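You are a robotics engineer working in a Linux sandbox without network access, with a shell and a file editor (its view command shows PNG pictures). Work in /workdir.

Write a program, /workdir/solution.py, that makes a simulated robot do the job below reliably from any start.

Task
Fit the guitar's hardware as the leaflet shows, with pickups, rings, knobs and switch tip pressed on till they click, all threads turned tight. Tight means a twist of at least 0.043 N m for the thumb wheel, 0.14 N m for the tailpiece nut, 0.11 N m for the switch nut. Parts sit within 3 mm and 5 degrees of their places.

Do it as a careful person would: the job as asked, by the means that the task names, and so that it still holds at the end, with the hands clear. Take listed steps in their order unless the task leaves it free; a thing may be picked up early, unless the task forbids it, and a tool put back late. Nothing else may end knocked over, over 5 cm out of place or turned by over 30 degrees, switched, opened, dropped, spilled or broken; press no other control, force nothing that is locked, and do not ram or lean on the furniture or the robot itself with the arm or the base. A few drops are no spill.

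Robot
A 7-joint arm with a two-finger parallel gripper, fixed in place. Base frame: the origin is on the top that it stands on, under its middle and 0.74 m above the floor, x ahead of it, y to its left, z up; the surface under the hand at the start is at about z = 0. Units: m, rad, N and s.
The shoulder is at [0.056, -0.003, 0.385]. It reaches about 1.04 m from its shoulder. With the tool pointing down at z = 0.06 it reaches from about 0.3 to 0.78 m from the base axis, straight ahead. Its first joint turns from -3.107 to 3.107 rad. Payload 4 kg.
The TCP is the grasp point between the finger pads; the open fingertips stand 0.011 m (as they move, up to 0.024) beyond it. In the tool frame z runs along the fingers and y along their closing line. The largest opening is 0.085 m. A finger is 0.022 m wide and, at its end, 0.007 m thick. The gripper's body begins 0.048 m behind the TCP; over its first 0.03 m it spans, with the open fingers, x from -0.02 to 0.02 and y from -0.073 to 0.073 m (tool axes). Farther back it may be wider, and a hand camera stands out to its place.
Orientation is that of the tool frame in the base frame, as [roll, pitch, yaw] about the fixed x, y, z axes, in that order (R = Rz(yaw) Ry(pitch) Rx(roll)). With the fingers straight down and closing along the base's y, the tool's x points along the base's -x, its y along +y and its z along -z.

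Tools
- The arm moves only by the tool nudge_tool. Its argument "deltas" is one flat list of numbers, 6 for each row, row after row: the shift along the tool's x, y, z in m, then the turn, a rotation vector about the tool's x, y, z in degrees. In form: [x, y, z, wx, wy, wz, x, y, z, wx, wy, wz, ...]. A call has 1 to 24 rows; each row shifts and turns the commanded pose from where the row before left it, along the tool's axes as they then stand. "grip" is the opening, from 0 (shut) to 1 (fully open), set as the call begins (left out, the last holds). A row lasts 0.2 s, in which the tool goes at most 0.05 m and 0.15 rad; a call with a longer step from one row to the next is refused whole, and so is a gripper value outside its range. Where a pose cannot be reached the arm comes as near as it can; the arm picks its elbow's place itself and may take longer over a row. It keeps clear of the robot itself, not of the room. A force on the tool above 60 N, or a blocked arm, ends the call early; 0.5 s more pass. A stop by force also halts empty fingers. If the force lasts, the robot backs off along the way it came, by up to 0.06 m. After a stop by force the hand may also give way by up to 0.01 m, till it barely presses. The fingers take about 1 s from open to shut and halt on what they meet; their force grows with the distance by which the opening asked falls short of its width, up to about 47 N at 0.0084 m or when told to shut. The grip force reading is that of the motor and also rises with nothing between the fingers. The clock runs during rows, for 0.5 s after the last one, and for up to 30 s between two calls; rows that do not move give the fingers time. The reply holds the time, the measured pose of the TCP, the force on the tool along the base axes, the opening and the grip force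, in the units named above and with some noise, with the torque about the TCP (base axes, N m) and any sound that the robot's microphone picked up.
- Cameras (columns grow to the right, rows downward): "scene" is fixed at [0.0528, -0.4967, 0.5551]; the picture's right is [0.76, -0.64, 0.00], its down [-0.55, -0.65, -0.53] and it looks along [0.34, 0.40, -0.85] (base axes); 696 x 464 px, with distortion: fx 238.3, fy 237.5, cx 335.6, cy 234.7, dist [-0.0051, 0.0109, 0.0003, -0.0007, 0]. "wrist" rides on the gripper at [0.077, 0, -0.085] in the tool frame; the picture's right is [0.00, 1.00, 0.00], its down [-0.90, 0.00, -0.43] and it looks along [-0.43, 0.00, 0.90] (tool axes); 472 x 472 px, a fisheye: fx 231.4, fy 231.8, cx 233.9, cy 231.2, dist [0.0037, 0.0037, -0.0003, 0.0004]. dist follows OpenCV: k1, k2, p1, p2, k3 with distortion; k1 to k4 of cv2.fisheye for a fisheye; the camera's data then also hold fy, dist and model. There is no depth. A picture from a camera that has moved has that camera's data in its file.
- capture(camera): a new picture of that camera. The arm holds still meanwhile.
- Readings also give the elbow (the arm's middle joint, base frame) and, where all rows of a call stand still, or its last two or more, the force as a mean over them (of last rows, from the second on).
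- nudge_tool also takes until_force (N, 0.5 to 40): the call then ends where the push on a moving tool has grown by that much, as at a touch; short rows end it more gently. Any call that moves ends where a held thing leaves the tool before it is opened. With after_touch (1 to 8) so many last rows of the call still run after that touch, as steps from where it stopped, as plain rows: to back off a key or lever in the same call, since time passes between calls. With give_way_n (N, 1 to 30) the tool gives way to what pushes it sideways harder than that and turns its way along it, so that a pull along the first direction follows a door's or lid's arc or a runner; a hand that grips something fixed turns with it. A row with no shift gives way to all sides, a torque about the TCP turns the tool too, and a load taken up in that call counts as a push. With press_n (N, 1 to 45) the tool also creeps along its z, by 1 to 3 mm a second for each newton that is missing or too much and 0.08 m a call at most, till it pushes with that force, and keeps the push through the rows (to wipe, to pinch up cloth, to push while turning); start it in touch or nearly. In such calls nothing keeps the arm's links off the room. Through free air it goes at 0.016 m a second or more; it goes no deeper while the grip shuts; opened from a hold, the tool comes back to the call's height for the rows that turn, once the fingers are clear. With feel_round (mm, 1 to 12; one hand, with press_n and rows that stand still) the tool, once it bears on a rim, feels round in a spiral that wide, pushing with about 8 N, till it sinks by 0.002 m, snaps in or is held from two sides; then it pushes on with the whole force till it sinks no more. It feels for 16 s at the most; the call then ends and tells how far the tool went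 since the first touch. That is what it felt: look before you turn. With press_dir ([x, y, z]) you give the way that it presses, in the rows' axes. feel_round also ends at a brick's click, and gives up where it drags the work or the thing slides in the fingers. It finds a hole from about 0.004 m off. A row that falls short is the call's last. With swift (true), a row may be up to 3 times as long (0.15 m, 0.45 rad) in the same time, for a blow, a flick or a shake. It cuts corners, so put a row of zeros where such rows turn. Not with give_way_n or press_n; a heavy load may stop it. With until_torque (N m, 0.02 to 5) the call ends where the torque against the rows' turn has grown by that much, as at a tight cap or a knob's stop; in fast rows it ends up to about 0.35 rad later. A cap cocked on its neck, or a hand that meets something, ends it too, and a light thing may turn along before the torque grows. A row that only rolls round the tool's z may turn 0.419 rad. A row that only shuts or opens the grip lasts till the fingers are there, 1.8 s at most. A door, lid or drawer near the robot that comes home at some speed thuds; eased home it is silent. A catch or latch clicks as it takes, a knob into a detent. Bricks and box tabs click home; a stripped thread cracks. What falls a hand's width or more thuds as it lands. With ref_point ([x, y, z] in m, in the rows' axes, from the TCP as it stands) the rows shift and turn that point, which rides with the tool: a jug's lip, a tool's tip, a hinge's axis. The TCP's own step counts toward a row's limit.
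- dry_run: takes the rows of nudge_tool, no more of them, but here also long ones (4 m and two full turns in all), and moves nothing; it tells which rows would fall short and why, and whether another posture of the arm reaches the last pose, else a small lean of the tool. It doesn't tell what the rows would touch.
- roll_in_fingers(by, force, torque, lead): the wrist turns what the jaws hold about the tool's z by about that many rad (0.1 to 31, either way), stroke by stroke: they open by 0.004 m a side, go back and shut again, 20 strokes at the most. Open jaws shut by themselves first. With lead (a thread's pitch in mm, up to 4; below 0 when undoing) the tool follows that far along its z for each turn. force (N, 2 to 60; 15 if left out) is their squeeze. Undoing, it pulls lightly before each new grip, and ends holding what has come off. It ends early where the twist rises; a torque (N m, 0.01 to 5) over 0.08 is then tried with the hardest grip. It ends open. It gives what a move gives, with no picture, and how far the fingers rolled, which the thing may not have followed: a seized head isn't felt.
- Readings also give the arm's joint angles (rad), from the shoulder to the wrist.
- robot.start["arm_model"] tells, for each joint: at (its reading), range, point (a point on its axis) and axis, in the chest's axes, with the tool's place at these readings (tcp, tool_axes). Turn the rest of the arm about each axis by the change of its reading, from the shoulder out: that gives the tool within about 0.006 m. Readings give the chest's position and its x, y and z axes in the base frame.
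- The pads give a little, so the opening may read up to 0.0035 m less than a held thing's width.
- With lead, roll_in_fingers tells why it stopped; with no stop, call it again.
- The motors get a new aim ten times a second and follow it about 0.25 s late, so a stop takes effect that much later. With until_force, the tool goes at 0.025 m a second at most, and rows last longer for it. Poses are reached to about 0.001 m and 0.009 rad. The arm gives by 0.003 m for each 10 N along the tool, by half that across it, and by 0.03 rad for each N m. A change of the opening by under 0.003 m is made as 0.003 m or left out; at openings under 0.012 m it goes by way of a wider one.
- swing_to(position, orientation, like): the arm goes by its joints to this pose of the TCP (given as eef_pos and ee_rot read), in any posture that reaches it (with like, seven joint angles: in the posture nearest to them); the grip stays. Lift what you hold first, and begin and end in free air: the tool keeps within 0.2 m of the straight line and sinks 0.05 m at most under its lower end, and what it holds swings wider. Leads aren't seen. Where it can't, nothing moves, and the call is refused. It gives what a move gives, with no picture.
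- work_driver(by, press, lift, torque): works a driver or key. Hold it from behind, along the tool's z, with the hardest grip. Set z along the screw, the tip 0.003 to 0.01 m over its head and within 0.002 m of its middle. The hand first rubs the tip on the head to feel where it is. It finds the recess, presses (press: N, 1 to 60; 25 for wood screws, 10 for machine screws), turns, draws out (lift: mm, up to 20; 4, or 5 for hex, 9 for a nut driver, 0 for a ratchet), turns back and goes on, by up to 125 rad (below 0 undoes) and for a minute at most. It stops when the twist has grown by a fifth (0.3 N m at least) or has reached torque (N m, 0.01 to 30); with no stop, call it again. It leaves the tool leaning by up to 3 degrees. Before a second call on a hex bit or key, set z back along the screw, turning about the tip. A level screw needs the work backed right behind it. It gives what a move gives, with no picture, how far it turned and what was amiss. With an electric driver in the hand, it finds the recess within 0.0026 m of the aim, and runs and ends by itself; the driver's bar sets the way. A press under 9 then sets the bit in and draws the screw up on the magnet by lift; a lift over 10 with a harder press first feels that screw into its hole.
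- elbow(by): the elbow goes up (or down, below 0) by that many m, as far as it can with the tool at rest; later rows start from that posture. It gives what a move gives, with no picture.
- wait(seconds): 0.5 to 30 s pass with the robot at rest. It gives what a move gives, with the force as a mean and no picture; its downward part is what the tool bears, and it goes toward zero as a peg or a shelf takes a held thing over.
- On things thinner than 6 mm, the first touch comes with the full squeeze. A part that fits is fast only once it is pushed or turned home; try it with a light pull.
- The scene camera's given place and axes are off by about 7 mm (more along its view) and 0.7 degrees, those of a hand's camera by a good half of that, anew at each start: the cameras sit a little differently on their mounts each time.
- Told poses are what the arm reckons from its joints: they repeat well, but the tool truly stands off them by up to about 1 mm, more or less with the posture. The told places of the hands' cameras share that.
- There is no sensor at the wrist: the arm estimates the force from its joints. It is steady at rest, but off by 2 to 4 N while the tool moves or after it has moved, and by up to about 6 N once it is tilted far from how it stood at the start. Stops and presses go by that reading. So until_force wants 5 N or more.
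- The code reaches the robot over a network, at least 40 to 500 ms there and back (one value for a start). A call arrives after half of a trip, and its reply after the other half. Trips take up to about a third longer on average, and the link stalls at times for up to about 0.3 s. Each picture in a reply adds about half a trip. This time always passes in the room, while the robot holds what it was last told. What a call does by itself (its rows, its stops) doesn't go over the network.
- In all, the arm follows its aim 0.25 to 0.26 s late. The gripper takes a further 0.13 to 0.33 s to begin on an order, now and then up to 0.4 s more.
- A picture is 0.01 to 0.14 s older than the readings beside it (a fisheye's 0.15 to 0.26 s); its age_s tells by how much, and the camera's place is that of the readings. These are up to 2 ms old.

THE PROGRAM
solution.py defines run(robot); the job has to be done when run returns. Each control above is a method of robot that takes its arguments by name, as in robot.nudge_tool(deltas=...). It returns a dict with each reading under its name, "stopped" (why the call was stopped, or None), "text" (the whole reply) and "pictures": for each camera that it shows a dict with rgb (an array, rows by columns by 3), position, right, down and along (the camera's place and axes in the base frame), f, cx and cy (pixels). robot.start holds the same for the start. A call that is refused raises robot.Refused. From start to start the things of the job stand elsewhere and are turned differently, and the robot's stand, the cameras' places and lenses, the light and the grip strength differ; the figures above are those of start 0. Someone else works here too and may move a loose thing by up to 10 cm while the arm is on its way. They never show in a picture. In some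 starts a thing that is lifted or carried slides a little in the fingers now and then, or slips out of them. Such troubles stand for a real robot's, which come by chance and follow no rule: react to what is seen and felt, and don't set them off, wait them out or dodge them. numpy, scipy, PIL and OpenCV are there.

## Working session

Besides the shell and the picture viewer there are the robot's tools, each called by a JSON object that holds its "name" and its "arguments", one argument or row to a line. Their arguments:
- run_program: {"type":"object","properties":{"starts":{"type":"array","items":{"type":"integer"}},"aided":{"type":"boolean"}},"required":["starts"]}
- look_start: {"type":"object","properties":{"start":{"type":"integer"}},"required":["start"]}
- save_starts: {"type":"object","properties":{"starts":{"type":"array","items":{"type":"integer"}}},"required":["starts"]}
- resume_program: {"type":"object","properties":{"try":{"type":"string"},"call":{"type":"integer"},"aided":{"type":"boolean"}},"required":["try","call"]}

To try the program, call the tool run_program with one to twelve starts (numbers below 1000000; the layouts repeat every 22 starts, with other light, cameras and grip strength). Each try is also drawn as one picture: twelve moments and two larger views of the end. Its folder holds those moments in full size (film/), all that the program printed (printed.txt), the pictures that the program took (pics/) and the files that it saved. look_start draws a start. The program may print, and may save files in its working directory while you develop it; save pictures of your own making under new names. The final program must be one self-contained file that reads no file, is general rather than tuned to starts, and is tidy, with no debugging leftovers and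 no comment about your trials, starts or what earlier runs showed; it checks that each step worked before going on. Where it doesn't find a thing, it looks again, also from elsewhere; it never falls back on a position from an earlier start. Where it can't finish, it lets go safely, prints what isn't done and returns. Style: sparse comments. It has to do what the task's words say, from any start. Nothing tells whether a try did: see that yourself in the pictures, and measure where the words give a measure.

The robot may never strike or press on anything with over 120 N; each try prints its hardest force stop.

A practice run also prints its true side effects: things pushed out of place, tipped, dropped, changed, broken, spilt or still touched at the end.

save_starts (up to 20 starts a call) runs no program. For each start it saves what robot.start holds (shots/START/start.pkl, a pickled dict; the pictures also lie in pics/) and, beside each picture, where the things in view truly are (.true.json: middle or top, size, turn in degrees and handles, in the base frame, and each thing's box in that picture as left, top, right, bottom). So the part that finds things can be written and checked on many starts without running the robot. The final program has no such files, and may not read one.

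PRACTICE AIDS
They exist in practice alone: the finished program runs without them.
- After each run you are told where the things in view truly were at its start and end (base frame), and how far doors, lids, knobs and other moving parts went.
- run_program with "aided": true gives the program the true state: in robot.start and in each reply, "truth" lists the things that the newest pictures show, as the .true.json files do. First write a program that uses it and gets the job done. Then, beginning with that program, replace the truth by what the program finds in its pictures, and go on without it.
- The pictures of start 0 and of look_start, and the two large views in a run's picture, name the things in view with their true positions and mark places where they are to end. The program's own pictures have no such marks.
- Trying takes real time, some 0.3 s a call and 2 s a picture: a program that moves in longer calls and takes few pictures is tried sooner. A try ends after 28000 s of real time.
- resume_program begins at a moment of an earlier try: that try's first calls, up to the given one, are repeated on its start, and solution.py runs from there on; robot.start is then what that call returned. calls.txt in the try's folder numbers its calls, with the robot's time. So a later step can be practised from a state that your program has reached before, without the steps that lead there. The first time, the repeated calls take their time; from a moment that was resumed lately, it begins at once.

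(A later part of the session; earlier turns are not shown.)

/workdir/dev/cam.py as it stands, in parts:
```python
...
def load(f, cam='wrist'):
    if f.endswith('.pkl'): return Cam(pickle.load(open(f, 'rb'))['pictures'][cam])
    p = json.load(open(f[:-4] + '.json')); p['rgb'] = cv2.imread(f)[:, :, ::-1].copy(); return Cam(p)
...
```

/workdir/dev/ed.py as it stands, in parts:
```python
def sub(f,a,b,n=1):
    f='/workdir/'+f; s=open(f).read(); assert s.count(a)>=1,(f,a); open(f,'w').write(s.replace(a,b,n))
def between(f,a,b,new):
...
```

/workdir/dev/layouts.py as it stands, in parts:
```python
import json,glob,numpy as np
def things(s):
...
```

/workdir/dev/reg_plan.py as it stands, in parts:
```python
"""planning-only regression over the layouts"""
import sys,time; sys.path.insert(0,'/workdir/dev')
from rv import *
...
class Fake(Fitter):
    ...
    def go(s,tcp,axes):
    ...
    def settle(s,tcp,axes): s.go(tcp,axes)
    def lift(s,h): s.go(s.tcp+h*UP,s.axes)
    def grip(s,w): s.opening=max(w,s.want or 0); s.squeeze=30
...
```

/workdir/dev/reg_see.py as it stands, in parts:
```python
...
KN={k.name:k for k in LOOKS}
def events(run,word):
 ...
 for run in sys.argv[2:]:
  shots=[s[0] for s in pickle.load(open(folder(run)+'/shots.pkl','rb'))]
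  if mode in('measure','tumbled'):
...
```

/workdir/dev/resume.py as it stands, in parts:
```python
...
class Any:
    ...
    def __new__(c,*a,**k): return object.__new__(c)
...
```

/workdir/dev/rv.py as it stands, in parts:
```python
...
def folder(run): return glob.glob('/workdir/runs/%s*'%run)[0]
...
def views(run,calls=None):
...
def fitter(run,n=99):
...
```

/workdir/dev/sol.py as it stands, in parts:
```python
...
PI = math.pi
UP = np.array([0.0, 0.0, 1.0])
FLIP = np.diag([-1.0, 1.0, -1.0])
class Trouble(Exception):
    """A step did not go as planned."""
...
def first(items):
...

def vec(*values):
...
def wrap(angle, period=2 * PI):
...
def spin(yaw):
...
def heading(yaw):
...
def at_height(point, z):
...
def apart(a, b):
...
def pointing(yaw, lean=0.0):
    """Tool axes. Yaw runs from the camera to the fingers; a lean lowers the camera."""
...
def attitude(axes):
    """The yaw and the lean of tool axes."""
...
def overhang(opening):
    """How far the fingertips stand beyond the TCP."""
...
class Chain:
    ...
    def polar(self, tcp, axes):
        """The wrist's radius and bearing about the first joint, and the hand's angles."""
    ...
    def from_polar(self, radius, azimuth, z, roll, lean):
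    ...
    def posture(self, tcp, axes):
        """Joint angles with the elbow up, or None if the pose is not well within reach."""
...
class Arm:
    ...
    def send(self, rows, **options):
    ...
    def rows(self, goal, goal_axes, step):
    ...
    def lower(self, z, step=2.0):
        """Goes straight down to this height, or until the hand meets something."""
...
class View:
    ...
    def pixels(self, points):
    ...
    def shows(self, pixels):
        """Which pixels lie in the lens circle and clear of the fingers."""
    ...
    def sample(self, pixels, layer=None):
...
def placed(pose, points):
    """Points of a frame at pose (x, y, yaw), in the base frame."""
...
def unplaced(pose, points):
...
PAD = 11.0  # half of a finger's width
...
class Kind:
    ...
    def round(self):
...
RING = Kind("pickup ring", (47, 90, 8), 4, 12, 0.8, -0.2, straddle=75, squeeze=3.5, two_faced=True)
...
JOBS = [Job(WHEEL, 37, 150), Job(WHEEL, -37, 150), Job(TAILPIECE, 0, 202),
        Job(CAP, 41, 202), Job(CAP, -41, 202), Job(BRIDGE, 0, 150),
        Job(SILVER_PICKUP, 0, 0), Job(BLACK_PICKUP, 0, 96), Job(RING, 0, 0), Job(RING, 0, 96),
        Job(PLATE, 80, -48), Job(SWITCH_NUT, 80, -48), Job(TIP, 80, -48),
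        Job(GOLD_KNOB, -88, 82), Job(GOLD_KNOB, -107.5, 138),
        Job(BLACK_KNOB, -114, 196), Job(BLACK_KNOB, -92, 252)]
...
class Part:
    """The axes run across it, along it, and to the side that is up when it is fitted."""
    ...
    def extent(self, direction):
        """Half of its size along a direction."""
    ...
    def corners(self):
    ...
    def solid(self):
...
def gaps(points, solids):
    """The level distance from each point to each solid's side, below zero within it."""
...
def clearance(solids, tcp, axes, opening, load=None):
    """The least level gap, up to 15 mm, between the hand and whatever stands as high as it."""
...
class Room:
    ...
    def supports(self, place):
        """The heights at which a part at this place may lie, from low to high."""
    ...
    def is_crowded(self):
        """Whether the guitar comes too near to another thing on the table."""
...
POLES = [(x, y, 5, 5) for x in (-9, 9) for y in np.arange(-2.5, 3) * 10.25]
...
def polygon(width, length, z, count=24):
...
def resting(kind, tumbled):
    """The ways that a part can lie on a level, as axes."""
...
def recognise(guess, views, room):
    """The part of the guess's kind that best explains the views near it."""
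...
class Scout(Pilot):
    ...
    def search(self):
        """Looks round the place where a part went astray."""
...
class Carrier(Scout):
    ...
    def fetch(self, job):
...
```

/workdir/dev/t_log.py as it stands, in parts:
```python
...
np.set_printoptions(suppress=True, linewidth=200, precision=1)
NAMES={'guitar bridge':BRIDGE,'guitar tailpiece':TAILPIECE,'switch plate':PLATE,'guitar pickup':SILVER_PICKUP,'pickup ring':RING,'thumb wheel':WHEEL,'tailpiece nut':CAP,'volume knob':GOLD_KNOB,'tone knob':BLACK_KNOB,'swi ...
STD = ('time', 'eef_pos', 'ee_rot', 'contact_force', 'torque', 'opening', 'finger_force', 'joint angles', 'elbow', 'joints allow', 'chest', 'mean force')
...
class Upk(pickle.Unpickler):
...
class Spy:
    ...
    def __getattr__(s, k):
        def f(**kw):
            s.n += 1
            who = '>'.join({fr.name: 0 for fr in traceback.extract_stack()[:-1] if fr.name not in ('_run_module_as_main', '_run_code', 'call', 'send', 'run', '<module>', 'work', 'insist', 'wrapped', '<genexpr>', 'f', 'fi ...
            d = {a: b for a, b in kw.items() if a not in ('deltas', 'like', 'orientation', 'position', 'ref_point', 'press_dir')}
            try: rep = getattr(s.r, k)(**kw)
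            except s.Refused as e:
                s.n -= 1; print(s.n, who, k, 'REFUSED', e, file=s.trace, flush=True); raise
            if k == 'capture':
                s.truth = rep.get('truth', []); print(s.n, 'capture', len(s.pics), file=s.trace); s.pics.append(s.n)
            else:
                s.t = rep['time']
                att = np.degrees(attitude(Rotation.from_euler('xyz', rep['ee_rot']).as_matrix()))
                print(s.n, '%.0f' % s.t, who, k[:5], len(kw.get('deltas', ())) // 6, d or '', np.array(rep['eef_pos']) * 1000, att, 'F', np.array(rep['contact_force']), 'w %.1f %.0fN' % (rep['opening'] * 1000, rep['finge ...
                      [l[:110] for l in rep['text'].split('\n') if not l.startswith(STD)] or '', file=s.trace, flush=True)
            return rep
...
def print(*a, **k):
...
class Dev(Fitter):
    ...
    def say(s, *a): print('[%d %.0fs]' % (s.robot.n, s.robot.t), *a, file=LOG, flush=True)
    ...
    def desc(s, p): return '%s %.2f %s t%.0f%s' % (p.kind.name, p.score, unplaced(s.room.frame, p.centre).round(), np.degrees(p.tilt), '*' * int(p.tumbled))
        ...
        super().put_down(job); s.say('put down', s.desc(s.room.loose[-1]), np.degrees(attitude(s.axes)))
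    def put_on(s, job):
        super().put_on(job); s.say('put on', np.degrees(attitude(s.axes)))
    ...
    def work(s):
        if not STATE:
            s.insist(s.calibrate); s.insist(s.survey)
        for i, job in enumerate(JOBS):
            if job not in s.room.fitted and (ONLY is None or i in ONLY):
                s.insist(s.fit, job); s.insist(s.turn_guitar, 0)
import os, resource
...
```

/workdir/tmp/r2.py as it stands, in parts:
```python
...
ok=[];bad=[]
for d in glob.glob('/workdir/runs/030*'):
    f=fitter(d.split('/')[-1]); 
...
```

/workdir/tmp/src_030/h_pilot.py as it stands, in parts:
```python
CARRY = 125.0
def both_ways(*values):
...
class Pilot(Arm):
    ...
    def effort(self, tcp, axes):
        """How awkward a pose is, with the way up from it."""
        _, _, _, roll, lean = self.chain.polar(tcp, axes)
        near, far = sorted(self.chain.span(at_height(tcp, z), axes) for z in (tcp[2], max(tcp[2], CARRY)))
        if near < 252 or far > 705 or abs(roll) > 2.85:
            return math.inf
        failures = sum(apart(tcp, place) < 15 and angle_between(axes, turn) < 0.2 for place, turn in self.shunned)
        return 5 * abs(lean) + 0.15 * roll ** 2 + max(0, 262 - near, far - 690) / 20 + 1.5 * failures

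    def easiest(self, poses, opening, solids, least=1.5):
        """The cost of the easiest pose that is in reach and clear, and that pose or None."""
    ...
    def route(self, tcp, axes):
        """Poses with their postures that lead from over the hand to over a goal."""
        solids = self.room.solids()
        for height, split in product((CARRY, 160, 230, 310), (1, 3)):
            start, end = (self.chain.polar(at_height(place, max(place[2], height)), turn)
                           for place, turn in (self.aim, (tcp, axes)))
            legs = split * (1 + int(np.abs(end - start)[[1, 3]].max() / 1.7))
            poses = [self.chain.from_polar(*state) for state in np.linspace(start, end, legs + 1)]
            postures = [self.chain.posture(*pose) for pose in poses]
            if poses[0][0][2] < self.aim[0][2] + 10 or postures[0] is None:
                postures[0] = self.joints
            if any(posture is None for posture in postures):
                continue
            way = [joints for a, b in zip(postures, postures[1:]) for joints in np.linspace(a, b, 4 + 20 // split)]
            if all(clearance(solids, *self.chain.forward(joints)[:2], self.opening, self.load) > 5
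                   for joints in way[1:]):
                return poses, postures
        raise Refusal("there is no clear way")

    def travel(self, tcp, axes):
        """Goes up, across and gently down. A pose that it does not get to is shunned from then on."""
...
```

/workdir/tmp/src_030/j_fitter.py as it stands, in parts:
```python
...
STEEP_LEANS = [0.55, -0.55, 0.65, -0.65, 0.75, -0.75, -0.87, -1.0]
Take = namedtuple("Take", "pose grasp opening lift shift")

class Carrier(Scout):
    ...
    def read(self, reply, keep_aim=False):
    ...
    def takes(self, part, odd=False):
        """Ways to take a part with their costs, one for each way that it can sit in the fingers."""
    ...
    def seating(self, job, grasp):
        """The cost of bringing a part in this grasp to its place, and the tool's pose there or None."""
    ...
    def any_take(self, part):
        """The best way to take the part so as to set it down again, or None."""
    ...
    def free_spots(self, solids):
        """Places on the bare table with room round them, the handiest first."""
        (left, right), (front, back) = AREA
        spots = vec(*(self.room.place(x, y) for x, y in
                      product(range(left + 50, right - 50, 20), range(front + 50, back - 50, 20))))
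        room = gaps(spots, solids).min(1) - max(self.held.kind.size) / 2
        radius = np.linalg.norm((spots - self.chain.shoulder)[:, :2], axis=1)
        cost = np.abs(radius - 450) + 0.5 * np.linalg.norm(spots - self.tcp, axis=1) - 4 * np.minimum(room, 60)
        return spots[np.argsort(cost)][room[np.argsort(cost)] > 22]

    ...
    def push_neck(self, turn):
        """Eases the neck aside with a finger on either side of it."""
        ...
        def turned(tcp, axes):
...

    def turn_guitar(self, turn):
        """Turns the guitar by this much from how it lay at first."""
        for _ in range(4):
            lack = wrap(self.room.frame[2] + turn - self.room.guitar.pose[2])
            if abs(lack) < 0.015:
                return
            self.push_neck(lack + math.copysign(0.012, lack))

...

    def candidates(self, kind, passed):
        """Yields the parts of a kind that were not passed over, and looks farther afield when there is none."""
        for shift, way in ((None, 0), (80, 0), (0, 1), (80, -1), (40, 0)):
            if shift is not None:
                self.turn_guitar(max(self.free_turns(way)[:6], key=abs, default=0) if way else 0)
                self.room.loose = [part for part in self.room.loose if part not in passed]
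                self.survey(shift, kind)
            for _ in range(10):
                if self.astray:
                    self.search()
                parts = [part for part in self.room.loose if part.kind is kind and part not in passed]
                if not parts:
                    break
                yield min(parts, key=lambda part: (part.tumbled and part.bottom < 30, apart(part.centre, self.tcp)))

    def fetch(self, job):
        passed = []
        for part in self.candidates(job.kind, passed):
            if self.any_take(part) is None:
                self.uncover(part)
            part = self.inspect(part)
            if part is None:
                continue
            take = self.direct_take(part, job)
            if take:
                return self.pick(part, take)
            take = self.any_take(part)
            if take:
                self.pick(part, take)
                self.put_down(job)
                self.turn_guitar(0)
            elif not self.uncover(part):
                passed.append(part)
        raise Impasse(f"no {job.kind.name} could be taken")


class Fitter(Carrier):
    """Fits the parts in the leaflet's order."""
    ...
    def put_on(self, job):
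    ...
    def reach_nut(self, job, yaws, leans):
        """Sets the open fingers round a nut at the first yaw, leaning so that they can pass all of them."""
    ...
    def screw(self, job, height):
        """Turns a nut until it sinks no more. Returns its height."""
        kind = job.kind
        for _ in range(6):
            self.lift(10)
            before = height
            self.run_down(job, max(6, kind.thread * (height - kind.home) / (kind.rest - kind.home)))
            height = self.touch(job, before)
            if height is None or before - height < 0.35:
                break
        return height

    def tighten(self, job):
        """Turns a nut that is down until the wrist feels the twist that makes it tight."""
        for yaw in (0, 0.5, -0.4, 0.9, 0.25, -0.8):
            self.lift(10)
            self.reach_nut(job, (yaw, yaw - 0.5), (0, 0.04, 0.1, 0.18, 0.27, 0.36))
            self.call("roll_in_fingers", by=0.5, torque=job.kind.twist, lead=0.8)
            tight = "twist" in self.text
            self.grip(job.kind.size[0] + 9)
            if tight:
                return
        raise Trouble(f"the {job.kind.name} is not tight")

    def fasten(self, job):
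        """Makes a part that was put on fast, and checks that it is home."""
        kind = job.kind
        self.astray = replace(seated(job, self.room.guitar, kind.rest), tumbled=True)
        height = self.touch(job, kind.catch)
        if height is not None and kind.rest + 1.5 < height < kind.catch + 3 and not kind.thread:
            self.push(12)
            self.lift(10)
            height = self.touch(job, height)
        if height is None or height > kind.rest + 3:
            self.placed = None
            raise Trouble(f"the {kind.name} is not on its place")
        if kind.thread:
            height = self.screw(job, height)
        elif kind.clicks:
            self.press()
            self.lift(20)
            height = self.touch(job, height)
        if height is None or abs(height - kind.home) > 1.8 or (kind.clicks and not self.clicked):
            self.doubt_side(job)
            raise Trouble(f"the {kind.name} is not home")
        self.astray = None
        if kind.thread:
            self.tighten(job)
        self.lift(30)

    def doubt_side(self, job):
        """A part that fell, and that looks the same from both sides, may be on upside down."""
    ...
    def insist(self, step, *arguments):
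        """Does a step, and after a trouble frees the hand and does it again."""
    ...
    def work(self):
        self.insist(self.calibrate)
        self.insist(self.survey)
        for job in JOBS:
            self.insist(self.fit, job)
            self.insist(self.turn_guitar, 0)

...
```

```bash
cd /workdir; cat > tmp/e1.py <<'E'
import sys; sys.path.insert(0,'/workdir/dev')
from ed import *
J='src/j_fitter.py'
sub(J,'''Take = namedtuple''','''REST = -0.012  # the guitar's turn while it is worked on
TURNS = -np.arange(0.06, 0.28, 0.03), np.arange(0.12, 0.28, 0.03)
Take = namedtuple''')
between(J,'    def turn_guitar(self, turn):','    def candidates(', '''    def turn_guitar(self, turn=REST):
        """Turns the guitar by this much from how it lay at first."""
        for _ in range(5):
            lack = wrap(self.room.frame[2] + turn - self.room.guitar.pose[2])
            if abs(lack) < 0.015:
                return
            self.push_neck(np.clip(lack + math.copysign(0.012, lack), -0.4, 0.4))

    def free_turns(self, turns):
        """Those of the turns to one side that the things round the guitar leave room for."""
        return list(takewhile(lambda turn: not self.room.turned(turn).is_crowded(), turns))

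    def uncover(self, part):
        """Turns the guitar just so far that the fingers can get at a part beside it. Returns whether it did."""
        room, best = self.room, (math.inf, None)
        if part.bottom > 20:
            return False
        for turn in [REST] + self.free_turns(TURNS[0]) + self.free_turns(TURNS[1]):
            self.room = room.turned(turn)
            cost = min((cost for cost, _ in self.takes(part, True)), default=math.inf)
            best = min(best, (cost + 8 * abs(turn), turn), key=first)
        self.room = room
        if best[1] is None or abs(room.frame[2] + best[1] - room.guitar.pose[2]) < 0.02:
            return False
        self.turn_guitar(best[1])
        return True

    def slides(self, part):
        """The level shifts that a part has room for, those that end with most room round it first."""
        solids, top = self.room.solids(part), part.bottom + 2 * part.extent(UP)
        walls = solids[(solids[:, 7] > part.bottom + 2) & (solids[:, 6] < top)]
        outline = placed(vec(*part.solid()[:3]), polygon(*2 * vec(*part.solid()[3:5]), top))
        options = []
        for distance, side in product((7, 14, 22, 32, 45), np.arange(16) * PI / 8):
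            shift = distance * heading(side)
            room = [gaps(outline + share * shift, walls).min() for share in np.linspace(0, 1, 8)]
            if min(room) > min(room[0], 1) - 0.5:
                around = np.sort(gaps((part.centre + shift)[None], solids[solids[:, 7] > part.bottom + 5])[0])
                options.append((distance / 10 - np.minimum(around[:3], 45) @ [1, 0.5, 0.25], shift))
        return [shift for _, shift in sorted(options, key=first)]

    def drag(self, part):
        """Slides a part into the open under the shut fingertips. Returns whether it did."""
        solids, top = self.room.solids(part), part.centre[2] + part.extent(UP)
        spots = part.centre + (part.corners() - part.centre) * [0.55, 0.55, 1] if part.kind is not RING else part.corners()
        spots = [at_height(spot, top) for spot in spots if spot[2] > top - 2.5] or [at_height(part.centre, top)]
        poses = [(spot - axes @ vec(PAD * np.sign(lean), 0, overhang(0)), axes)
                 for spot, lean in product(spots, both_ways(0.18, 0.4))
                 for axes in (pointing(self.room.guitar.pose[2] + yaw, lean) for yaw in np.arange(8) * PI / 4)]
        poses = [pose for pose in poses if clearance(solids, *pose, 0) > 1.5]
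        self.room.loose.remove(part)
        shifts = [shift for shift in self.slides(part)[:12] if self.any_take(replace(part, centre=part.centre + shift))]
        self.room.loose.append(part)
        for shift in shifts:
            _, pose = self.easiest([(tcp, axes) for tcp, axes in poses if self.effort(tcp + shift, axes) < math.inf and all(
                clearance(solids, tcp + share * shift, axes, 0) > 1.5 for share in (0.3, 0.6, 1))], 0, solids)
            if pose is not None:
                break
        else:
            return False
        tcp, axes = pose
        self.grip(0)
        self.travel(tcp + 20 * UP, axes)
        self.settle(tcp + 20 * UP, axes)
        self.shunned.append(pose)
        if not self.lower(tcp[2] - 4) and self.tcp[2] < tcp[2] + 3:
            self.send(self.rows(self.tcp + shift, self.axes, 3)[0], press_n=8, press_dir=(-self.axes[2]).tolist())
            part.centre = part.centre + shift
        self.lift(40)
        return True

''')
sub(J,'''        for shift, way in ((None, 0), (80, 0), (0, 1), (80, -1), (40, 0)):
            if shift is not None:
                self.turn_guitar(max(self.free_turns(way)[:6], key=abs, default=0) if way else 0)''',
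'''        for shift, turns in ((None, ()), (80, ()), (0, TURNS[0][:5]), (80, TURNS[1][:3]), (40, ())):
            if shift is not None:
                self.turn_guitar([REST, *self.free_turns(turns)][-1])''')
sub(J,'''                self.turn_guitar(0)
            elif not self.uncover(part):''','''                self.turn_guitar()
            elif not (self.uncover(part) or self.drag(part)):''')
sub(J,'''                self.lift(10)
            self.reach_nut(job, (yaw, yaw''' if 0 else '''            if tight:
                return
        raise Trouble(f"the {job.kind.name} is not tight")''','''            if tight:
                return True
        return False''')
sub(J,'''until the wrist feels the twist that makes it tight."""''','''until the wrist feels its twist. Returns whether it did."""''')
sub(J,'''        self.astray = None
        if kind.thread:
            self.tighten(job)
        self.lift(30)
''','''        if kind.thread and not self.tighten(job):
            self.doubt_side(job)
            raise Trouble(f"the {kind.name} is not tight")
        self.astray = None
        self.lift(30)
''')
sub(J,'self.insist(self.turn_guitar, 0)','self.insist(self.turn_guitar)')
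sub(J,'            self.turn_guitar(0)\n','            self.turn_guitar()\n')
sub(J,'''        cost = np.abs(radius - 450) + 0.5''','''        cost = np.abs(radius - 450) + np.maximum(0, 250 - spots[:, 0]) * (spots[:, 1] > 0)
        cost += 0.5''')
sub(J,'* np.linalg.norm(spots - self.tcp, axis=1) - 4','* np.linalg.norm(spots - self.tcp, axis=1) - 4')
H='src/h_pilot.py'
sub(H,'''        _, _, _, roll, lean = self.chain.polar(tcp, axes)''','''        _, azimuth, _, roll, lean = self.chain.polar(tcp, axes)''')
sub(H,'''abs(roll) > 2.85:''','''abs(roll) > 2.85 or azimuth > 2:''')
sub(H,'''        return 5 * abs(lean) + 0.15 * roll ** 2 + max(0, 262 - near, far - 690) / 20 + 1.5 * failures''',
'''        cramped = max(0, 262 - near, far - 690) / 20 + 5 * max(0, azimuth - 1.35)
        return 5 * abs(lean) + 0.15 * roll ** 2 + cramped + 1.5 * failures''')
between(H,'        for height, split in product(','            postures = [','''        for detour, height, split in product((False, True), (CARRY, 160, 230, 310), (1, 3)):
            stops = [self.chain.polar(at_height(place, max(place[2], height)), turn)
                     for place, turn in (self.aim, (tcp, axes))]
            if detour:
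                stops[1:1] = [vec(330, *stop[1:4], 0) for stop in stops]
            poses = [self.chain.from_polar(*stops[0])]
            for start, end in zip(stops, stops[1:]):
                legs = split * (1 + int(np.abs(end - start)[[1, 3]].max() / 1.7))
                poses += [self.chain.from_polar(*state) for state in np.linspace(start, end, legs + 1)[1:]]
''')
for f in ('dev/t_log.py','dev/t_drop.py','dev/reg_plan.py'):
    s=open('/workdir/'+f).read().replace('s.turn_guitar, 0)','s.turn_guitar)').replace('f.turn_guitar(0)','f.turn_guitar()'); open('/workdir/'+f,'w').write(s)
sub('dev/t_log.py',"'REFUSED', e,","'REFUSED', e, np.round(kw.get('position', 0), 3), np.round(kw.get('like', 0), 2).tolist(),")
sub('dev/t_log.py',"    def put_on(s, job):","    def drag(s, part):\n        a = s.desc(part); r = super().drag(part); s.say('drag', a, r, s.desc(part), np.degrees(attitude(s.axes))); return r\n    def put_on(s, job):")
E
python tmp/e1.py; python dev/build.py; grep -n "turn_guitar" src/*.py | head -20
cat > tmp/r3.py <<'E'
import sys; sys.path.insert(0,'/workdir/dev')
from reg_plan import *
f=Fitter.__new__(Fitter); f.__dict__.update(Upk(open(folder('030_start12')+'/fail12.pkl','rb')).load())
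f.shunned=[]; f.tcp=vec(122.2,-428.5,59.9); f.aim=f.tcp,f.axes; f.joints=f.chain.posture(f.tcp,f.axes)
c,pose=f.seating(JOBS[12],f.grasp); print(c,pose[0],np.degrees(attitude(pose[1])),f.chain.polar(*pose),f.chain.polar(*f.aim))
t=time.time()
try: print([ (p[0].round(),np.degrees(attitude(p[1])).round()) for p in f.route(pose[0]+18*UP,pose[1])[0]])
except Trouble as e: print(e)
print(time.time()-t)
E
python tmp/r3.py
```

```text
src/j_fitter.py:150:    def turn_guitar(self, turn=REST):
src/j_fitter.py:174:        self.turn_guitar(best[1])
src/j_fitter.py:225:                self.turn_guitar([REST, *self.free_turns(turns)][-1])
src/j_fitter.py:251:                self.turn_guitar()
src/j_fitter.py:453:            self.insist(self.turn_guitar)
src/j_fitter.py:458:            self.turn_guitar()Traceback (most recent call last):
  File "/workdir/tmp/r3.py", line 5, in <module>
    c,pose=f.seating(JOBS[12],f.grasp); print(c,pose[0],np.degrees(attitude(pose[1])),f.chain.polar(*pose),f.chain.polar(*f.aim))
                                                ~~~~^^^
TypeError: 'NoneType' object is not subscriptable
```

```bash
cd /workdir; cat > tmp/r3.py <<'E'
import sys; sys.path.insert(0,'/workdir/dev')
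from reg_plan import *
f=Fitter.__new__(Fitter); f.__dict__.update(Upk(open(folder('030_start12')+'/fail12.pkl','rb')).load())
sh=f.shunned[-10:]; f.shunned=[]; f.tcp=vec(122.2,-428.5,59.9); f.aim=f.tcp,f.axes; f.joints=f.chain.posture(f.tcp,f.axes)
print(f.chain.polar(*f.aim), f.room.walls)
for pose in sh:
    t=time.time()
    try: print([ (p[0].round().tolist(),np.degrees(attitude(p[1])).round().tolist()) for p in f.route(*pose)[0]])
    except Trouble as e: print(e)
    print('%.1f'%(time.time()-t))
E
python tmp/r3.py
```

```text
[562.95  -1.49  59.9   -0.22   0.45] [(np.float64(310.0), np.float64(-1155.0), np.float64(0.0), 1500.0, 500.0, 0.0, -50.0, 2000, 0.0)]
[([123.0, -429.0, 125.0], [82.0, 26.0]), ([86.0, -329.0, 125.0], [82.0, -0.0]), ([143.0, -319.0, 125.0], [41.0, -0.0]), ([199.0, -299.0, 125.0], [1.0, -0.0]), ([56.0, -499.0, 125.0], [1.0, -49.0])]
0.1
[([123.0, -429.0, 125.0], [82.0, 26.0]), ([86.0, -329.0, 125.0], [82.0, -0.0]), ([-32.0, -317.0, 125.0], [-236.0, -0.0]), ([-137.0, -264.0, 125.0], [-194.0, -0.0]), ([-44.0, -495.0, 125.0], [-194.0, -49.0])]
0.1
[([123.0, -429.0, 125.0], [82.0, 26.0]), ([86.0, -329.0, 125.0], [82.0, -0.0]), ([-14.0, -322.0, 125.0], [-233.0, -0.0]), ([-106.0, -285.0, 125.0], [-187.0, -0.0]), ([16.0, -497.0, 125.0], [-187.0, -49.0])]
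0.1
[([123.0, -429.0, 125.0], [82.0, 26.0]), ([86.0, -329.0, 125.0], [82.0, -0.0]), ([24.0, -328.0, 125.0], [-226.0, -0.0]), ([-36.0, -316.0, 125.0], [-173.0, -0.0]), ([136.0, -482.0, 125.0], [-173.0, -49.0])]
0.1
[([123.0, -429.0, 125.0], [82.0, 26.0]), ([86.0, -329.0, 125.0], [82.0, -0.0]), ([14.0, -327.0, 125.0], [-228.0, -0.0]), ([-55.0, -309.0, 125.0], [-178.0, -0.0]), ([96.0, -520.0, 125.0], [-178.0, -49.0])]
0.1
[([123.0, -429.0, 125.0], [82.0, 26.0]), ([86.0, -329.0, 125.0], [82.0, -0.0]), ([-37.0, -315.0, 125.0], [-237.0, -0.0]), ([-147.0, -257.0, 125.0], [-196.0, -0.0]), ([-63.0, -495.0, 125.0], [-196.0, -49.0])]
0.1
[([123.0, -429.0, 125.0], [82.0, 26.0]), ([86.0, -329.0, 125.0], [82.0, -0.0]), ([-17.0, -321.0, 125.0], [-234.0, -0.0]), ([-112.0, -282.0, 125.0], [-189.0, -0.0]), ([-4.0, -517.0, 125.0], [-189.0, -49.0])]
0.1
[([123.0, -429.0, 125.0], [82.0, 26.0]), ([86.0, -329.0, 125.0], [82.0, -0.0]), ([8.0, -326.0, 125.0], [-229.0, -0.0]), ([-67.0, -305.0, 125.0], [-180.0, -0.0]), ([76.0, -520.0, 125.0], [-180.0, -49.0])]
0.1
[([123.0, -429.0, 125.0], [82.0, 26.0]), ([86.0, -329.0, 125.0], [82.0, -0.0]), ([117.0, -325.0, 125.0], [37.0, -0.0]), ([147.0, -318.0, 125.0], [-8.0, -0.0]), ([-24.0, -503.0, 125.0], [-8.0, -49.0])]
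0.1
[([123.0, -429.0, 125.0], [82.0, 26.0]), ([86.0, -329.0, 125.0], [82.0, -0.0]), ([-1.0, -324.0, 125.0], [-230.0, -0.0]), ([-83.0, -297.0, 125.0], [-182.0, -0.0]), ([56.0, -499.0, 125.0], [-182.0, -49.0])]
0.1
```

```bash
cd /workdir; cat > dev/fuzz.py <<'E'
"""planning-only: a part lands somewhere along its way; can it be fetched?  python fuzz.py SEED N"""
import sys; sys.path.insert(0,'/workdir/dev')
from reg_plan import *
class F2(Fake):
    def send(s,rows,**k): pass
    def lower(s,z,step=2):
        s.go(at_height(s.tcp,z+4*s.dragging),s.axes); return not s.dragging
    dragging=0
    def drag(s,part):
        s.dragging=1; c=part.centre; t=time.time()
        try: r=super().drag(part)
        finally: s.dragging=0
        s.out.append('drag(%s %.0fs)'%(r and (part.centre-c)[:2].round().tolist(),time.time()-t)); return r
def case(seed):
    rng=np.random.default_rng(seed); n=int(rng.integers(22)); f=F2(n); j=int(rng.integers(17)); room=f.room
    for job in JOBS[:j]:
        p=[p for p in room.loose if p.kind is job.kind]
        if p: room.loose.remove(p[0])
        room.fitted.append(job)
    job=JOBS[j]; p=[p for p in room.loose if p.kind is job.kind]
    if not p: return None
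    src=p[0].centre
    for q in p: room.loose.remove(q)
    f.others=p[1:]; seat=room.guitar.place(job.x,job.y)
    for _ in range(200):
        a,b=f.chain.polar(src,pointing(0)),f.chain.polar(seat,pointing(0)); w=min(1,rng.uniform(0,1.2))
        c=f.chain.from_polar(*(a+w*(b-a)))[0]+np.r_[rng.normal(size=2)*30,0]
        ways=resting(job.kind,False) if rng.random()<.6 else resting(job.kind,True)
        ax=spin(rng.uniform(0,7))@ways[rng.integers(len(ways))]; z=room.supports(c)[int(rng.random()<.5)*-1]
        part=Part(job.kind,c,ax,1,True); part.centre=at_height(c,z+part.extent(UP))
        S=room.solids(); top=z+2*part.extent(UP); W=S[(S[:,7]>z+1)&(S[:,6]<top)]
        pts=placed(vec(*part.solid()[:3]),np.vstack([polygon(*2*vec(*part.solid()[3:5]),top)*[k,m,1] for k,m in((1,1),(0,1),(1,0),(0,0),(1,.5))]))
        if gaps(pts,W).min()>0: break
    else: return None
    room.loose.append(part); where=unplaced(room.frame,part.centre).round(); tilt=np.degrees(part.tilt); f.out=[]; t=time.time()
    f.go(at_height(f.chain.shoulder+330*heading(-.3),200),pointing(PI-.3))
    try: f.fetch(job); ok=True
    except Trouble as e: ok=False; f.out.append(str(e))
    return ok,'seed %d layout %d job %d %s %s t%.0f %.0fs %s'%(seed,n,j,job.kind.name,where,tilt,time.time()-t,' '.join(f.out)),f
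if __name__=='__main__':
    a,n=map(int,sys.argv[1:3]); res=[]
    for seed in range(a,a+n):
        r=case(seed)
        if r:
            res.append(r[0])
            if not r[0] or 'drag' in r[1] or r[1].count('down')>2: print('ok  ' if r[0] else 'FAIL',r[1],flush=True)
    print(sum(res),len(res))
E
(timeout 500 python dev/fuzz.py 0 150 > tmp/fz0.txt 2>&1 &  timeout 500 python dev/fuzz.py 1000 150 > tmp/fz1.txt 2>&1; wait); cut -c1-230 tmp/fz0.txt tmp/fz1.txt
```

```text
FAIL seed 8 layout 15 job 5 bridge [-41. 139.  60.] t90 5s drag([-45.0, 0.0] 1s) pick(l37 sh0 w12) down(90) pick(l-0 sh0 w12) down(90) pick(l-0 sh0 w12) down(90) pick(l-0 sh0 w12) down(90) pick(l-0 sh0 w12) down(90) pick(l-0 sh0 w
ok   seed 9 layout 9 job 14 gold knob [-41. -60.  56.] t90 2s drag([-32.0, 0.0] 1s) down(0)
FAIL seed 37 layout 3 job 11 switch nut [ 20. -93.   7.] t0 25s drag(False 12s) survey
ok   seed 44 layout 14 job 2 tailpiece [212. -75.   6.] t0 21s drag([0.0, -45.0] 7s) pick(l6 sh12 w18)
ok   seed 46 layout 11 job 15 black knob [21. 55. 56.] t90 4s drag([45.0, 0.0] 2s) down(0)
ok   seed 54 layout 6 job 3 tailpiece nut [ -81. -239.   10.] t90 8s drag([12.0, 30.0] 3s) pick(l32 sh0 w20) down(90) pick(l-37 sh0 w20)
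ok   seed 77 layout 1 job 13 gold knob [-111. -159.   20.] t90 5s drag([32.0, 0.0] 2s) down(0)
FAIL seed 102 layout 9 job 2 tailpiece [155.  83.  12.] t90 4s pick(l6 sh12 w12) down(90) pick(l-0 sh0 w12) down(90) pick(l-0 sh0 w12) down(90) pick(l-0 sh0 w12) down(90) pick(l-0 sh0 w12) down(90) pick(l-0 sh0 w12) down(90) pick(
FAIL seed 116 layout 5 job 2 tailpiece [ 180. -354.    9.] t90 4s pick(l-37 sh0 w12) down(90) pick(l-15 sh0 w12) down(90) pick(l-0 sh0 w12) down(90) pick(l-0 sh0 w12) down(90) pick(l-0 sh0 w12) down(90) pick(l-0 sh0 w12) down(90) 
FAIL seed 125 layout 9 job 14 gold knob [-149.   95.   11.] t0 9s drag(False 3s) survey
FAIL seed 132 layout 18 job 2 tailpiece [-34. 190.  52.] t90 4s pick(l10 sh0 w12) down(90) pick(l-0 sh0 w12) down(90) pick(l-0 sh0 w12) down(90) pick(l-0 sh0 w12) down(90) pick(l-0 sh0 w12) down(90) pick(l-0 sh0 w12) down(90) pick
ok   seed 147 layout 1 job 16 black knob [-60. 217.  56.] t90 2s drag([0.0, 45.0] 1s) down(0)
129 135
ok   seed 1005 layout 9 job 1 thumb wheel [-54. 145.  53.] t90 3s drag([17.0, -42.0] 1s) down(0)
FAIL seed 1008 layout 7 job 2 tailpiece [ 81. 247.  52.] t90 4s pick(l-0 sh0 w12) down(90) pick(l-0 sh0 w12) down(90) pick(l-0 sh0 w12) down(90) pick(l-0 sh0 w12) down(90) pick(l-0 sh0 w12) down(90) pick(l-0 sh0 w12) down(90) pick
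ok   seed 1010 layout 15 job 1 thumb wheel [ -92. -191.   10.] t90 4s drag([12.0, 30.0] 1s) down(0)
FAIL seed 1017 layout 21 job 15 black knob [-39. -85.  11.] t0 18s drag(False 10s) survey
ok   seed 1028 layout 12 job 13 gold knob [-93. 154.  56.] t90 7s drag([10.0, 10.0] 1s) down(90) pick(l-50 sh0 w25)
ok   seed 1032 layout 9 job 14 gold knob [-49. -95.  16.] t90 10s drag([-23.0, -23.0] 3s) down(90) pick(l-50 sh0 w25)
FAIL seed 1039 layout 11 job 14 gold knob [ 10. -94.  16.] t90 2s views2/3 drag(False 1s) survey
FAIL seed 1040 layout 6 job 14 gold knob [ 10. -96.  11.] t0 20s drag(False 10s) survey
FAIL seed 1053 layout 6 job 14 gold knob [-10. -95.  16.] t90 1s views0/3 drag(False 1s) survey
ok   seed 1064 layout 17 job 4 tailpiece nut [  66. -115.   10.] t0 21s drag([0.0, -45.0] 7s)
ok   seed 1065 layout 20 job 16 black knob [-36. 230.  56.] t90 2s drag([-12.0, 30.0] 1s) down(0)
ok   seed 1070 layout 2 job 3 tailpiece nut [ 68. 199.  53.] t90 5s drag([32.0, 0.0] 3s) down(0)
ok   seed 1089 layout 3 job 1 thumb wheel [ -5. 110.  39.] t90 4s drag([5.0, -13.0] 2s) pick(l32 sh0 w19) down(0)
FAIL seed 1091 layout 13 job 1 thumb wheel [ -39. -155.   10.] t90 4s drag(False 1s) survey
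FAIL seed 1092 layout 21 job 0 thumb wheel [  4. -98.   6.] t0 40s drag(False 20s) survey
FAIL seed 1114 layout 3 job 2 tailpiece [102. 213.  52.] t90 4s pick(l-0 sh0 w12) down(90) pick(l-0 sh0 w12) down(90) pick(l-0 sh0 w12) down(90) pick(l-0 sh0 w12) down(90) pick(l-0 sh0 w12) down(90) pick(l-0 sh0 w12) down(90) pick
ok   seed 1117 layout 17 job 11 switch nut [ 39. -70.  54.] t90 2s drag([32.0, -32.0] 2s) pick(l43 sh0 w21)
ok   seed 1142 layout 4 job 0 thumb wheel [ -74. -104.   12.] t90 4s drag([-30.0, -12.0] 1s) down(0)
ok   seed 1143 layout 6 job 14 gold knob [  47. -119.   11.] t0 25s drag([32.0, -32.0] 10s)
132 140
```

```bash
cd /workdir; for d in runs/030*; do echo -n "$d: "; grep -h "FAILED" $d/log.txt | awk '{printf "%s ", $3}'; echo; done; grep -h "inspect.*-> \(bridge\|tailpiece\) 1.*\*" runs/030*/log.txt | sed 's/.*-> //' | cut -c1-100; echo; grep -h "inspect.*-> .*pickup 1.*\*" runs/030*/log.txt | sed 's/.*-> //' | cut -c1-100 | awk '{k=$1$2$4$5; if(!(k in s)){s[k]=1; print}}' | head -50
```

```text
runs/030_start10: 1 2 5 6 8 9 14 16 
runs/030_start11: 10 16 
runs/030_start12: 1 5 6 10 12 14 16 
runs/030_start14: 0 1 5 14 
runs/030_start15: 2 3 
runs/030_start16: 0 
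runs/030_start17: 1 4 5 6 11 12 13 14 
runs/030_start18: 0 2 8 9 10 11 14 16 
runs/030_start6: 
runs/030_start9: 2 5 6 7 8 9 16 
tailpiece 1.00 [ 36. -65.  15.] t22* 
tailpiece 1.00 [ -45. -167.   13.] t94* 
bridge 1.00 [ 124. -186.    4.] t88* 
bridge 1.00 [149.  -8.   9.] t0* err [0.9 0.6 0. ] dyaw 0 tilt 0
bridge 1.00 [ 154. -189.    6.] t180* 
bridge 1.00 [ 257. -499.    7.] t90* 
bridge 1.00 [  90. -417.    7.] t90* err [2.1 3.2 0. ] dyaw 1 tilt 90
bridge 1.00 [ 112. -347.    7.] t90* err [3.8 2.9 0. ] dyaw -44 tilt 90
bridge 1.00 [ 113. -347.    7.] t90* err [3.2 2.8 0. ] dyaw -11 tilt 90
bridge 1.00 [ 113. -347.    7.] t90* err [3.5 3.7 0. ] dyaw 0 tilt 90
bridge 1.00 [ 110. -350.    7.] t90* err [3.3 2.8 0. ] dyaw 7 tilt 90
bridge 1.00 [ 113. -348.    7.] t90* err [3.3 3.5 0. ] dyaw -18 tilt 90
bridge 1.00 [ 113. -348.    7.] t90* err [3.6 3.5 0. ] dyaw 86 tilt 90
bridge 1.00 [ 113. -347.    7.] t90* err [3.5 2.7 0. ] dyaw 10 tilt 90
bridge 1.00 [ 113. -348.    7.] t90* err [3.6 2.5 0. ] dyaw -58 tilt 90
bridge 1.00 [ 113. -348.    7.] t90* err [3.3 2.6 0. ] dyaw -12 tilt 90
tailpiece 1.00 [ 154. -109.    9.] t0* err [-1.4 -0.9  0. ] dyaw -0 tilt 0
tailpiece 1.00 [-350. -349.    6.] t0* err [-0.4  0.4  0. ] dyaw 0 tilt 0
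bridge 1.00 [152. -34.   9.] t0* err [-0.9 -0.2  0. ] dyaw -0 tilt 0
bridge 1.00 [ -4. -38.  38.] t94* 
bridge 1.00 [172. 428.   4.] t93* 
tailpiece 1.00 [171.  80.  11.] t93* err [-0.   0.7 -0.5] dyaw -11 tilt 94
tailpiece 1.00 [171.  80.  11.] t92* err [ 0.   0.8 -0.6] dyaw -15 tilt 94
tailpiece 1.00 [ 205. -171.    6.] t0* err [ 0.2 -0.9  0. ] dyaw -1 tilt 0
bridge 1.00 [136.   2.   9.] t0* err [0.5 0.  0. ] dyaw -1 tilt 0
bridge 1.00 [157. 291.   3.] t86* 
bridge 1.00 [160. 290.   2.] t93* 
tailpiece 1.00 [112. 260.  -1.] t0* 
bridge 1.00 [87. 81. 49.] t0* err [ 1.3 -0.5  0.2] dyaw -0 tilt 0
bridge 1.00 [88. 83. 49.] t0* err [ 0.8 -0.4  0.2] dyaw -0 tilt 0
tailpiece 1.00 [176. 136.   6.] t0* 
tailpiece 1.00 [176. 135.   6.] t0* 
bridge 1.00 [  2. 251.  50.] t90* 
bridge 1.00 [144. 342.  -1.] t180* 

silver pickup 1.00 [41. 55. 56.] t180* err [ 0.4 -0.   0.2] dyaw -0 tilt 0
silver pickup 1.00 [ 68. 431.  35.] t90* err [-0.1  0.2  0. ] dyaw 0 tilt 90
silver pickup 1.00 [-172.  491.   13.] t180* 
silver pickup 1.00 [-170.  490.   19.] t90* err [-1.3  0.7  0. ] dyaw 0 tilt 90
silver pickup 1.00 [-351.  491.   13.] t180* err [-0.5  1.   0. ] dyaw 0 tilt 180
silver pickup 1.00 [-348.  491.   35.] t90* err [-0.6  0.1  0. ] dyaw -2 tilt 90
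silver pickup 1.00 [-351.  490.   13.] t0* err [-0.1  0.4  0. ] dyaw 0 tilt 0
silver pickup 1.00 [-33. -13.  47.] t172* err [ 0.1 -0.5  0.4] dyaw 1 tilt 9
black pickup 1.00 [ 48. 227.  56.] t0* err [-0.6  0.4  0.2] dyaw -1 tilt 0
silver pickup 1.00 [-70. 343.  21.] t92* err [-0.4  3.2  0.5] dyaw 33 tilt 98
silver pickup 1.00 [-89. 476.  13.] t180* err [ 1.1 -0.2  0. ] dyaw 0 tilt 180
silver pickup 1.00 [-10. 470.  18.] t92* err [ 0.2  0.7 -0.7] dyaw 14 tilt 90
silver pickup 1.00 [-77. 441.  18.] t91* err [-0.5  0.6 -1. ] dyaw 22 tilt 90
silver pickup 1.00 [-70. 490.  13.] t180* 
silver pickup 1.00 [-68. 489.  35.] t90* err [0.1 0.1 0. ] dyaw 1 tilt 90
silver pickup 1.00 [-350.  490.   13.] t0* err [-0.5  0.3  0. ] dyaw -0 tilt 0
black pickup 1.00 [ 4. 99. 57.] t163* err [1.  0.5 0.6] dyaw 0 tilt 18
black pickup 1.00 [ 5. 96. 55.] t160* err [ 0.6 -0.4 -0.7] dyaw -1 tilt 25
black pickup 1.00 [ 6. 97. 56.] t159* err [0.4 0.5 0.3] dyaw 0 tilt 22
black pickup 1.00 [  7. 492.  35.] t90* err [0.2 0.6 0. ] dyaw -0 tilt 90
black pickup 1.00 [ 90. 471.  13.] t180* err [0.1 1.3 0. ] dyaw -0 tilt 180
black pickup 1.00 [ 11. 491.  19.] t90* err [-0.3  1.1  0. ] dyaw 1 tilt 90
black pickup 1.00 [ 10. 450.  13.] t0* err [0.5 0.9 0. ] dyaw 0 tilt 0
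silver pickup 1.00 [-13.  67.  56.] t0* err [0.7 0.4 0.2] dyaw 0 tilt 0
silver pickup 1.00 [ -79. -163.   13.] t180* 
silver pickup 1.00 [-26.   5.  42.] t180* err [-0.7  1.1 -4.1] dyaw 1 tilt 7
black pickup 1.00 [-26. 100.  44.] t0* err [-0.1  0.2  1.1] dyaw -0 tilt 0
silver pickup 1.00 [ 95. 245.  56.] t0* err [-1.  -1.7  0.2] dyaw 0 tilt 0
black pickup 1.00 [-23.  94.  44.] t0* err [-0.7 -1.1  1.1] dyaw 0 tilt 0
silver pickup 1.00 [-30.  -5.  47.] t171* err [ 0.7  0.3 -0.3] dyaw -1 tilt 8
silver pickup 1.00 [-31.  -6.  47.] t7* err [ 0.2 -0.3  0.2] dyaw -1 tilt 8
black pickup 1.00 [-110.  213.   62.] t90* err [0.7 1.2 0.2] dyaw 71 tilt 90
black pickup 1.00 [-110.  452.   13.] t0* err [0.5 0.9 0. ] dyaw -1 tilt 0
silver pickup 1.00 [ 71. 413.  11.] t180* err [ 1.1  0.6 -2.2] dyaw -0 tilt 0
silver pickup 1.00 [ 51. 489.  17.] t96* err [-0.1  0.9 -1.8] dyaw 0 tilt 90
silver pickup 1.00 [ 88. 431.  13.] t0* err [0.7 0.  0. ] dyaw 0 tilt 0
black pickup 1.00 [  9. 451.  35.] t90* err [0.8 1.  0. ] dyaw -0 tilt 90
black pickup 1.00 [ 55. 448.  12.] t180* 
black pickup 1.00 [ 72. 467.  19.] t90* err [0.8 0.4 0. ] dyaw 0 tilt 90
black pickup 1.00 [ 87. 442.  13.] t0* err [1.3 0.3 0.5] dyaw -1 tilt 0
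silver pickup 1.00 [206. 416.  20.] t106* 
silver pickup 1.00 [146. 300.  16.] t180* 
black pickup 1.00 [130. 299.  20.] t180* 
black pickup 1.00 [-148.  299.   16.] t180* 
```

```bash
cd /workdir; cat > tmp/r4.py <<'E'
import sys; sys.path.insert(0,'/workdir/dev')
from reg_see import *
tiles=[]
for d_ in sorted(glob.glob('/workdir/runs/030*')):
    run=d_.split('/')[-1]; shots=[s[0] for s in pickle.load(open(d_+'/shots.pkl','rb'))]
    for call,job,l in events(run,'inspect'):
        m=re.search(r'-> (\w+ pickup) 1.00 \[(.*?)\] t(\d+)(\*?) err .* tilt (\d+)',l)
        if not m or 40<int(m[3])<140 or not (m[4] or int(m[3])): continue
        room=fitter(run,job).room; V=list(views(run,[c for c in shots if c<=call][-4:]).values()); pos=placed(room.frame,vec(*map(float,m[2].split())))
        T=[t for v in V for t in v.truth if t['name']=='guitar pickup' and apart(np.array(t['centre'])*1000,pos)<8][0]
        g=Part(KN[m[1]],pos,spin(np.radians(T['yaw'])),1,True); p=recognise(g,V,room)
        q=replace(p,axes=p.axes@FLIP) if p.tilt>2 else p
        poles=vec(*((x,y,13) for x,y,_,_ in POLES)); C=[]
        for view in V:
            on,off=(view.pixels(q.centre+pts@q.axes.T) for pts in (poles,poles*[.45,1,1]))
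            c=np.log((view.sample(on[None])[0].sum(1)+9)/(view.sample(off[None])[0].sum(1)+9))[view.shows(on)]
            C.append(np.median(c) if len(c) else 0)
        print(run,call,m[1],'was',m[3],'now %.0f %.2f'%(np.degrees(p.tilt),p.score),'truth',m[5],np.round(C,2),flush=True)
        if int(m[5])>90 or int(m[3])>90:
            c=V[0].pixels(p.centre).astype(int); im=np.pad(V[0].rgb,((70,70),(70,70),(0,0)))[c[1]:c[1]+140,c[0]:c[0]+140]; tiles.append(cv2.putText(np.clip(im,0,255).astype(np.uint8).copy(),m[5],(2,12),0,.4,(255,0,0)))
while len(tiles)%6: tiles.append(tiles[0]*0)
cv2.imwrite('/workdir/tmp/pk.png',cv2.resize(np.vstack([np.hstack(tiles[i:i+6]) for i in range(0,len(tiles),6)])[:,:,::-1],None,fx=1.5,fy=1.5))
E
python tmp/r4.py
```

```text
030_start10 2570 silver pickup was 180 now 0 0.50 truth 0 [-0.47 -0.41 -0.35 -0.44]
030_start10 2784 silver pickup was 180 now 180 0.41 truth 180 [-0.   -0.01  0.12 -0.01]
030_start10 2918 silver pickup was 0 now 0 0.47 truth 0 [-0.45 -0.27 -0.29 -0.48]
030_start10 3125 silver pickup was 172 now 9 0.56 truth 9 [-0.29 -0.39 -0.5  -0.37]
030_start10 3194 black pickup was 0 now 0 0.61 truth 0 [0.87 1.26 0.89 0.95]
030_start11 1176 silver pickup was 180 now 180 0.51 truth 180 [-0.   -0.04 -0.01  0.01]
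030_start11 1392 silver pickup was 0 now 0 0.57 truth 0 [-0.48 -0.34 -0.58 -0.43]
030_start11 1544 black pickup was 163 now 18 0.62 truth 18 [1.06 1.11 0.89 1.03]
030_start11 1993 black pickup was 160 now 90 0.34 truth 25 [ 0.   -0.02  0.01  0.01]
030_start11 2042 black pickup was 159 now 166 0.38 truth 22 [0.92 0.53 0.63 0.64]
030_start11 2123 black pickup was 180 now 180 0.73 truth 180 [-0.    0.05 -0.02 -0.02]
030_start11 2202 black pickup was 0 now 0 0.70 truth 0 [1.01 1.29 0.93 0.97]
030_start12 2001 silver pickup was 0 now 0 0.57 truth 0 [-0.35 -0.47 -0.34 -0.21]
030_start12 2299 silver pickup was 180 now 174 0.61 truth 7 [-0.34 -0.04 -0.39 -0.04]
030_start12 2385 black pickup was 0 now 0 0.64 truth 0 [0.77 0.92 0.9  0.91]
030_start14 2287 silver pickup was 0 now 0 0.56 truth 0 [-0.17 -0.49 -0.34 -0.36]
030_start14 2413 black pickup was 0 now 0 0.62 truth 0 [0.94 0.94 0.98 0.87]
030_start17 2600 silver pickup was 171 now 171 0.59 truth 8 [-0.3  -0.38 -0.36 -0.33]
030_start17 2688 silver pickup was 7 now 6 0.55 truth 8 [-0.34 -0.43 -0.38 -0.37]
030_start17 2813 black pickup was 0 now 0 0.65 truth 0 [0.94 0.99 0.85 1.22]
030_start18 2350 silver pickup was 180 now 0 0.53 truth 0 [-0.3  -0.46 -0.33 -0.38]
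030_start18 2428 silver pickup was 0 now 0 0.54 truth 0 [-0.34 -0.43 -0.37 -0.51]
030_start18 2532 black pickup was 180 now 0 0.69 truth 0 [0.93 1.27 0.98 1.29]
030_start18 2703 black pickup was 0 now 0 0.68 truth 0 [0.97 1.23 0.89 0.95]
```

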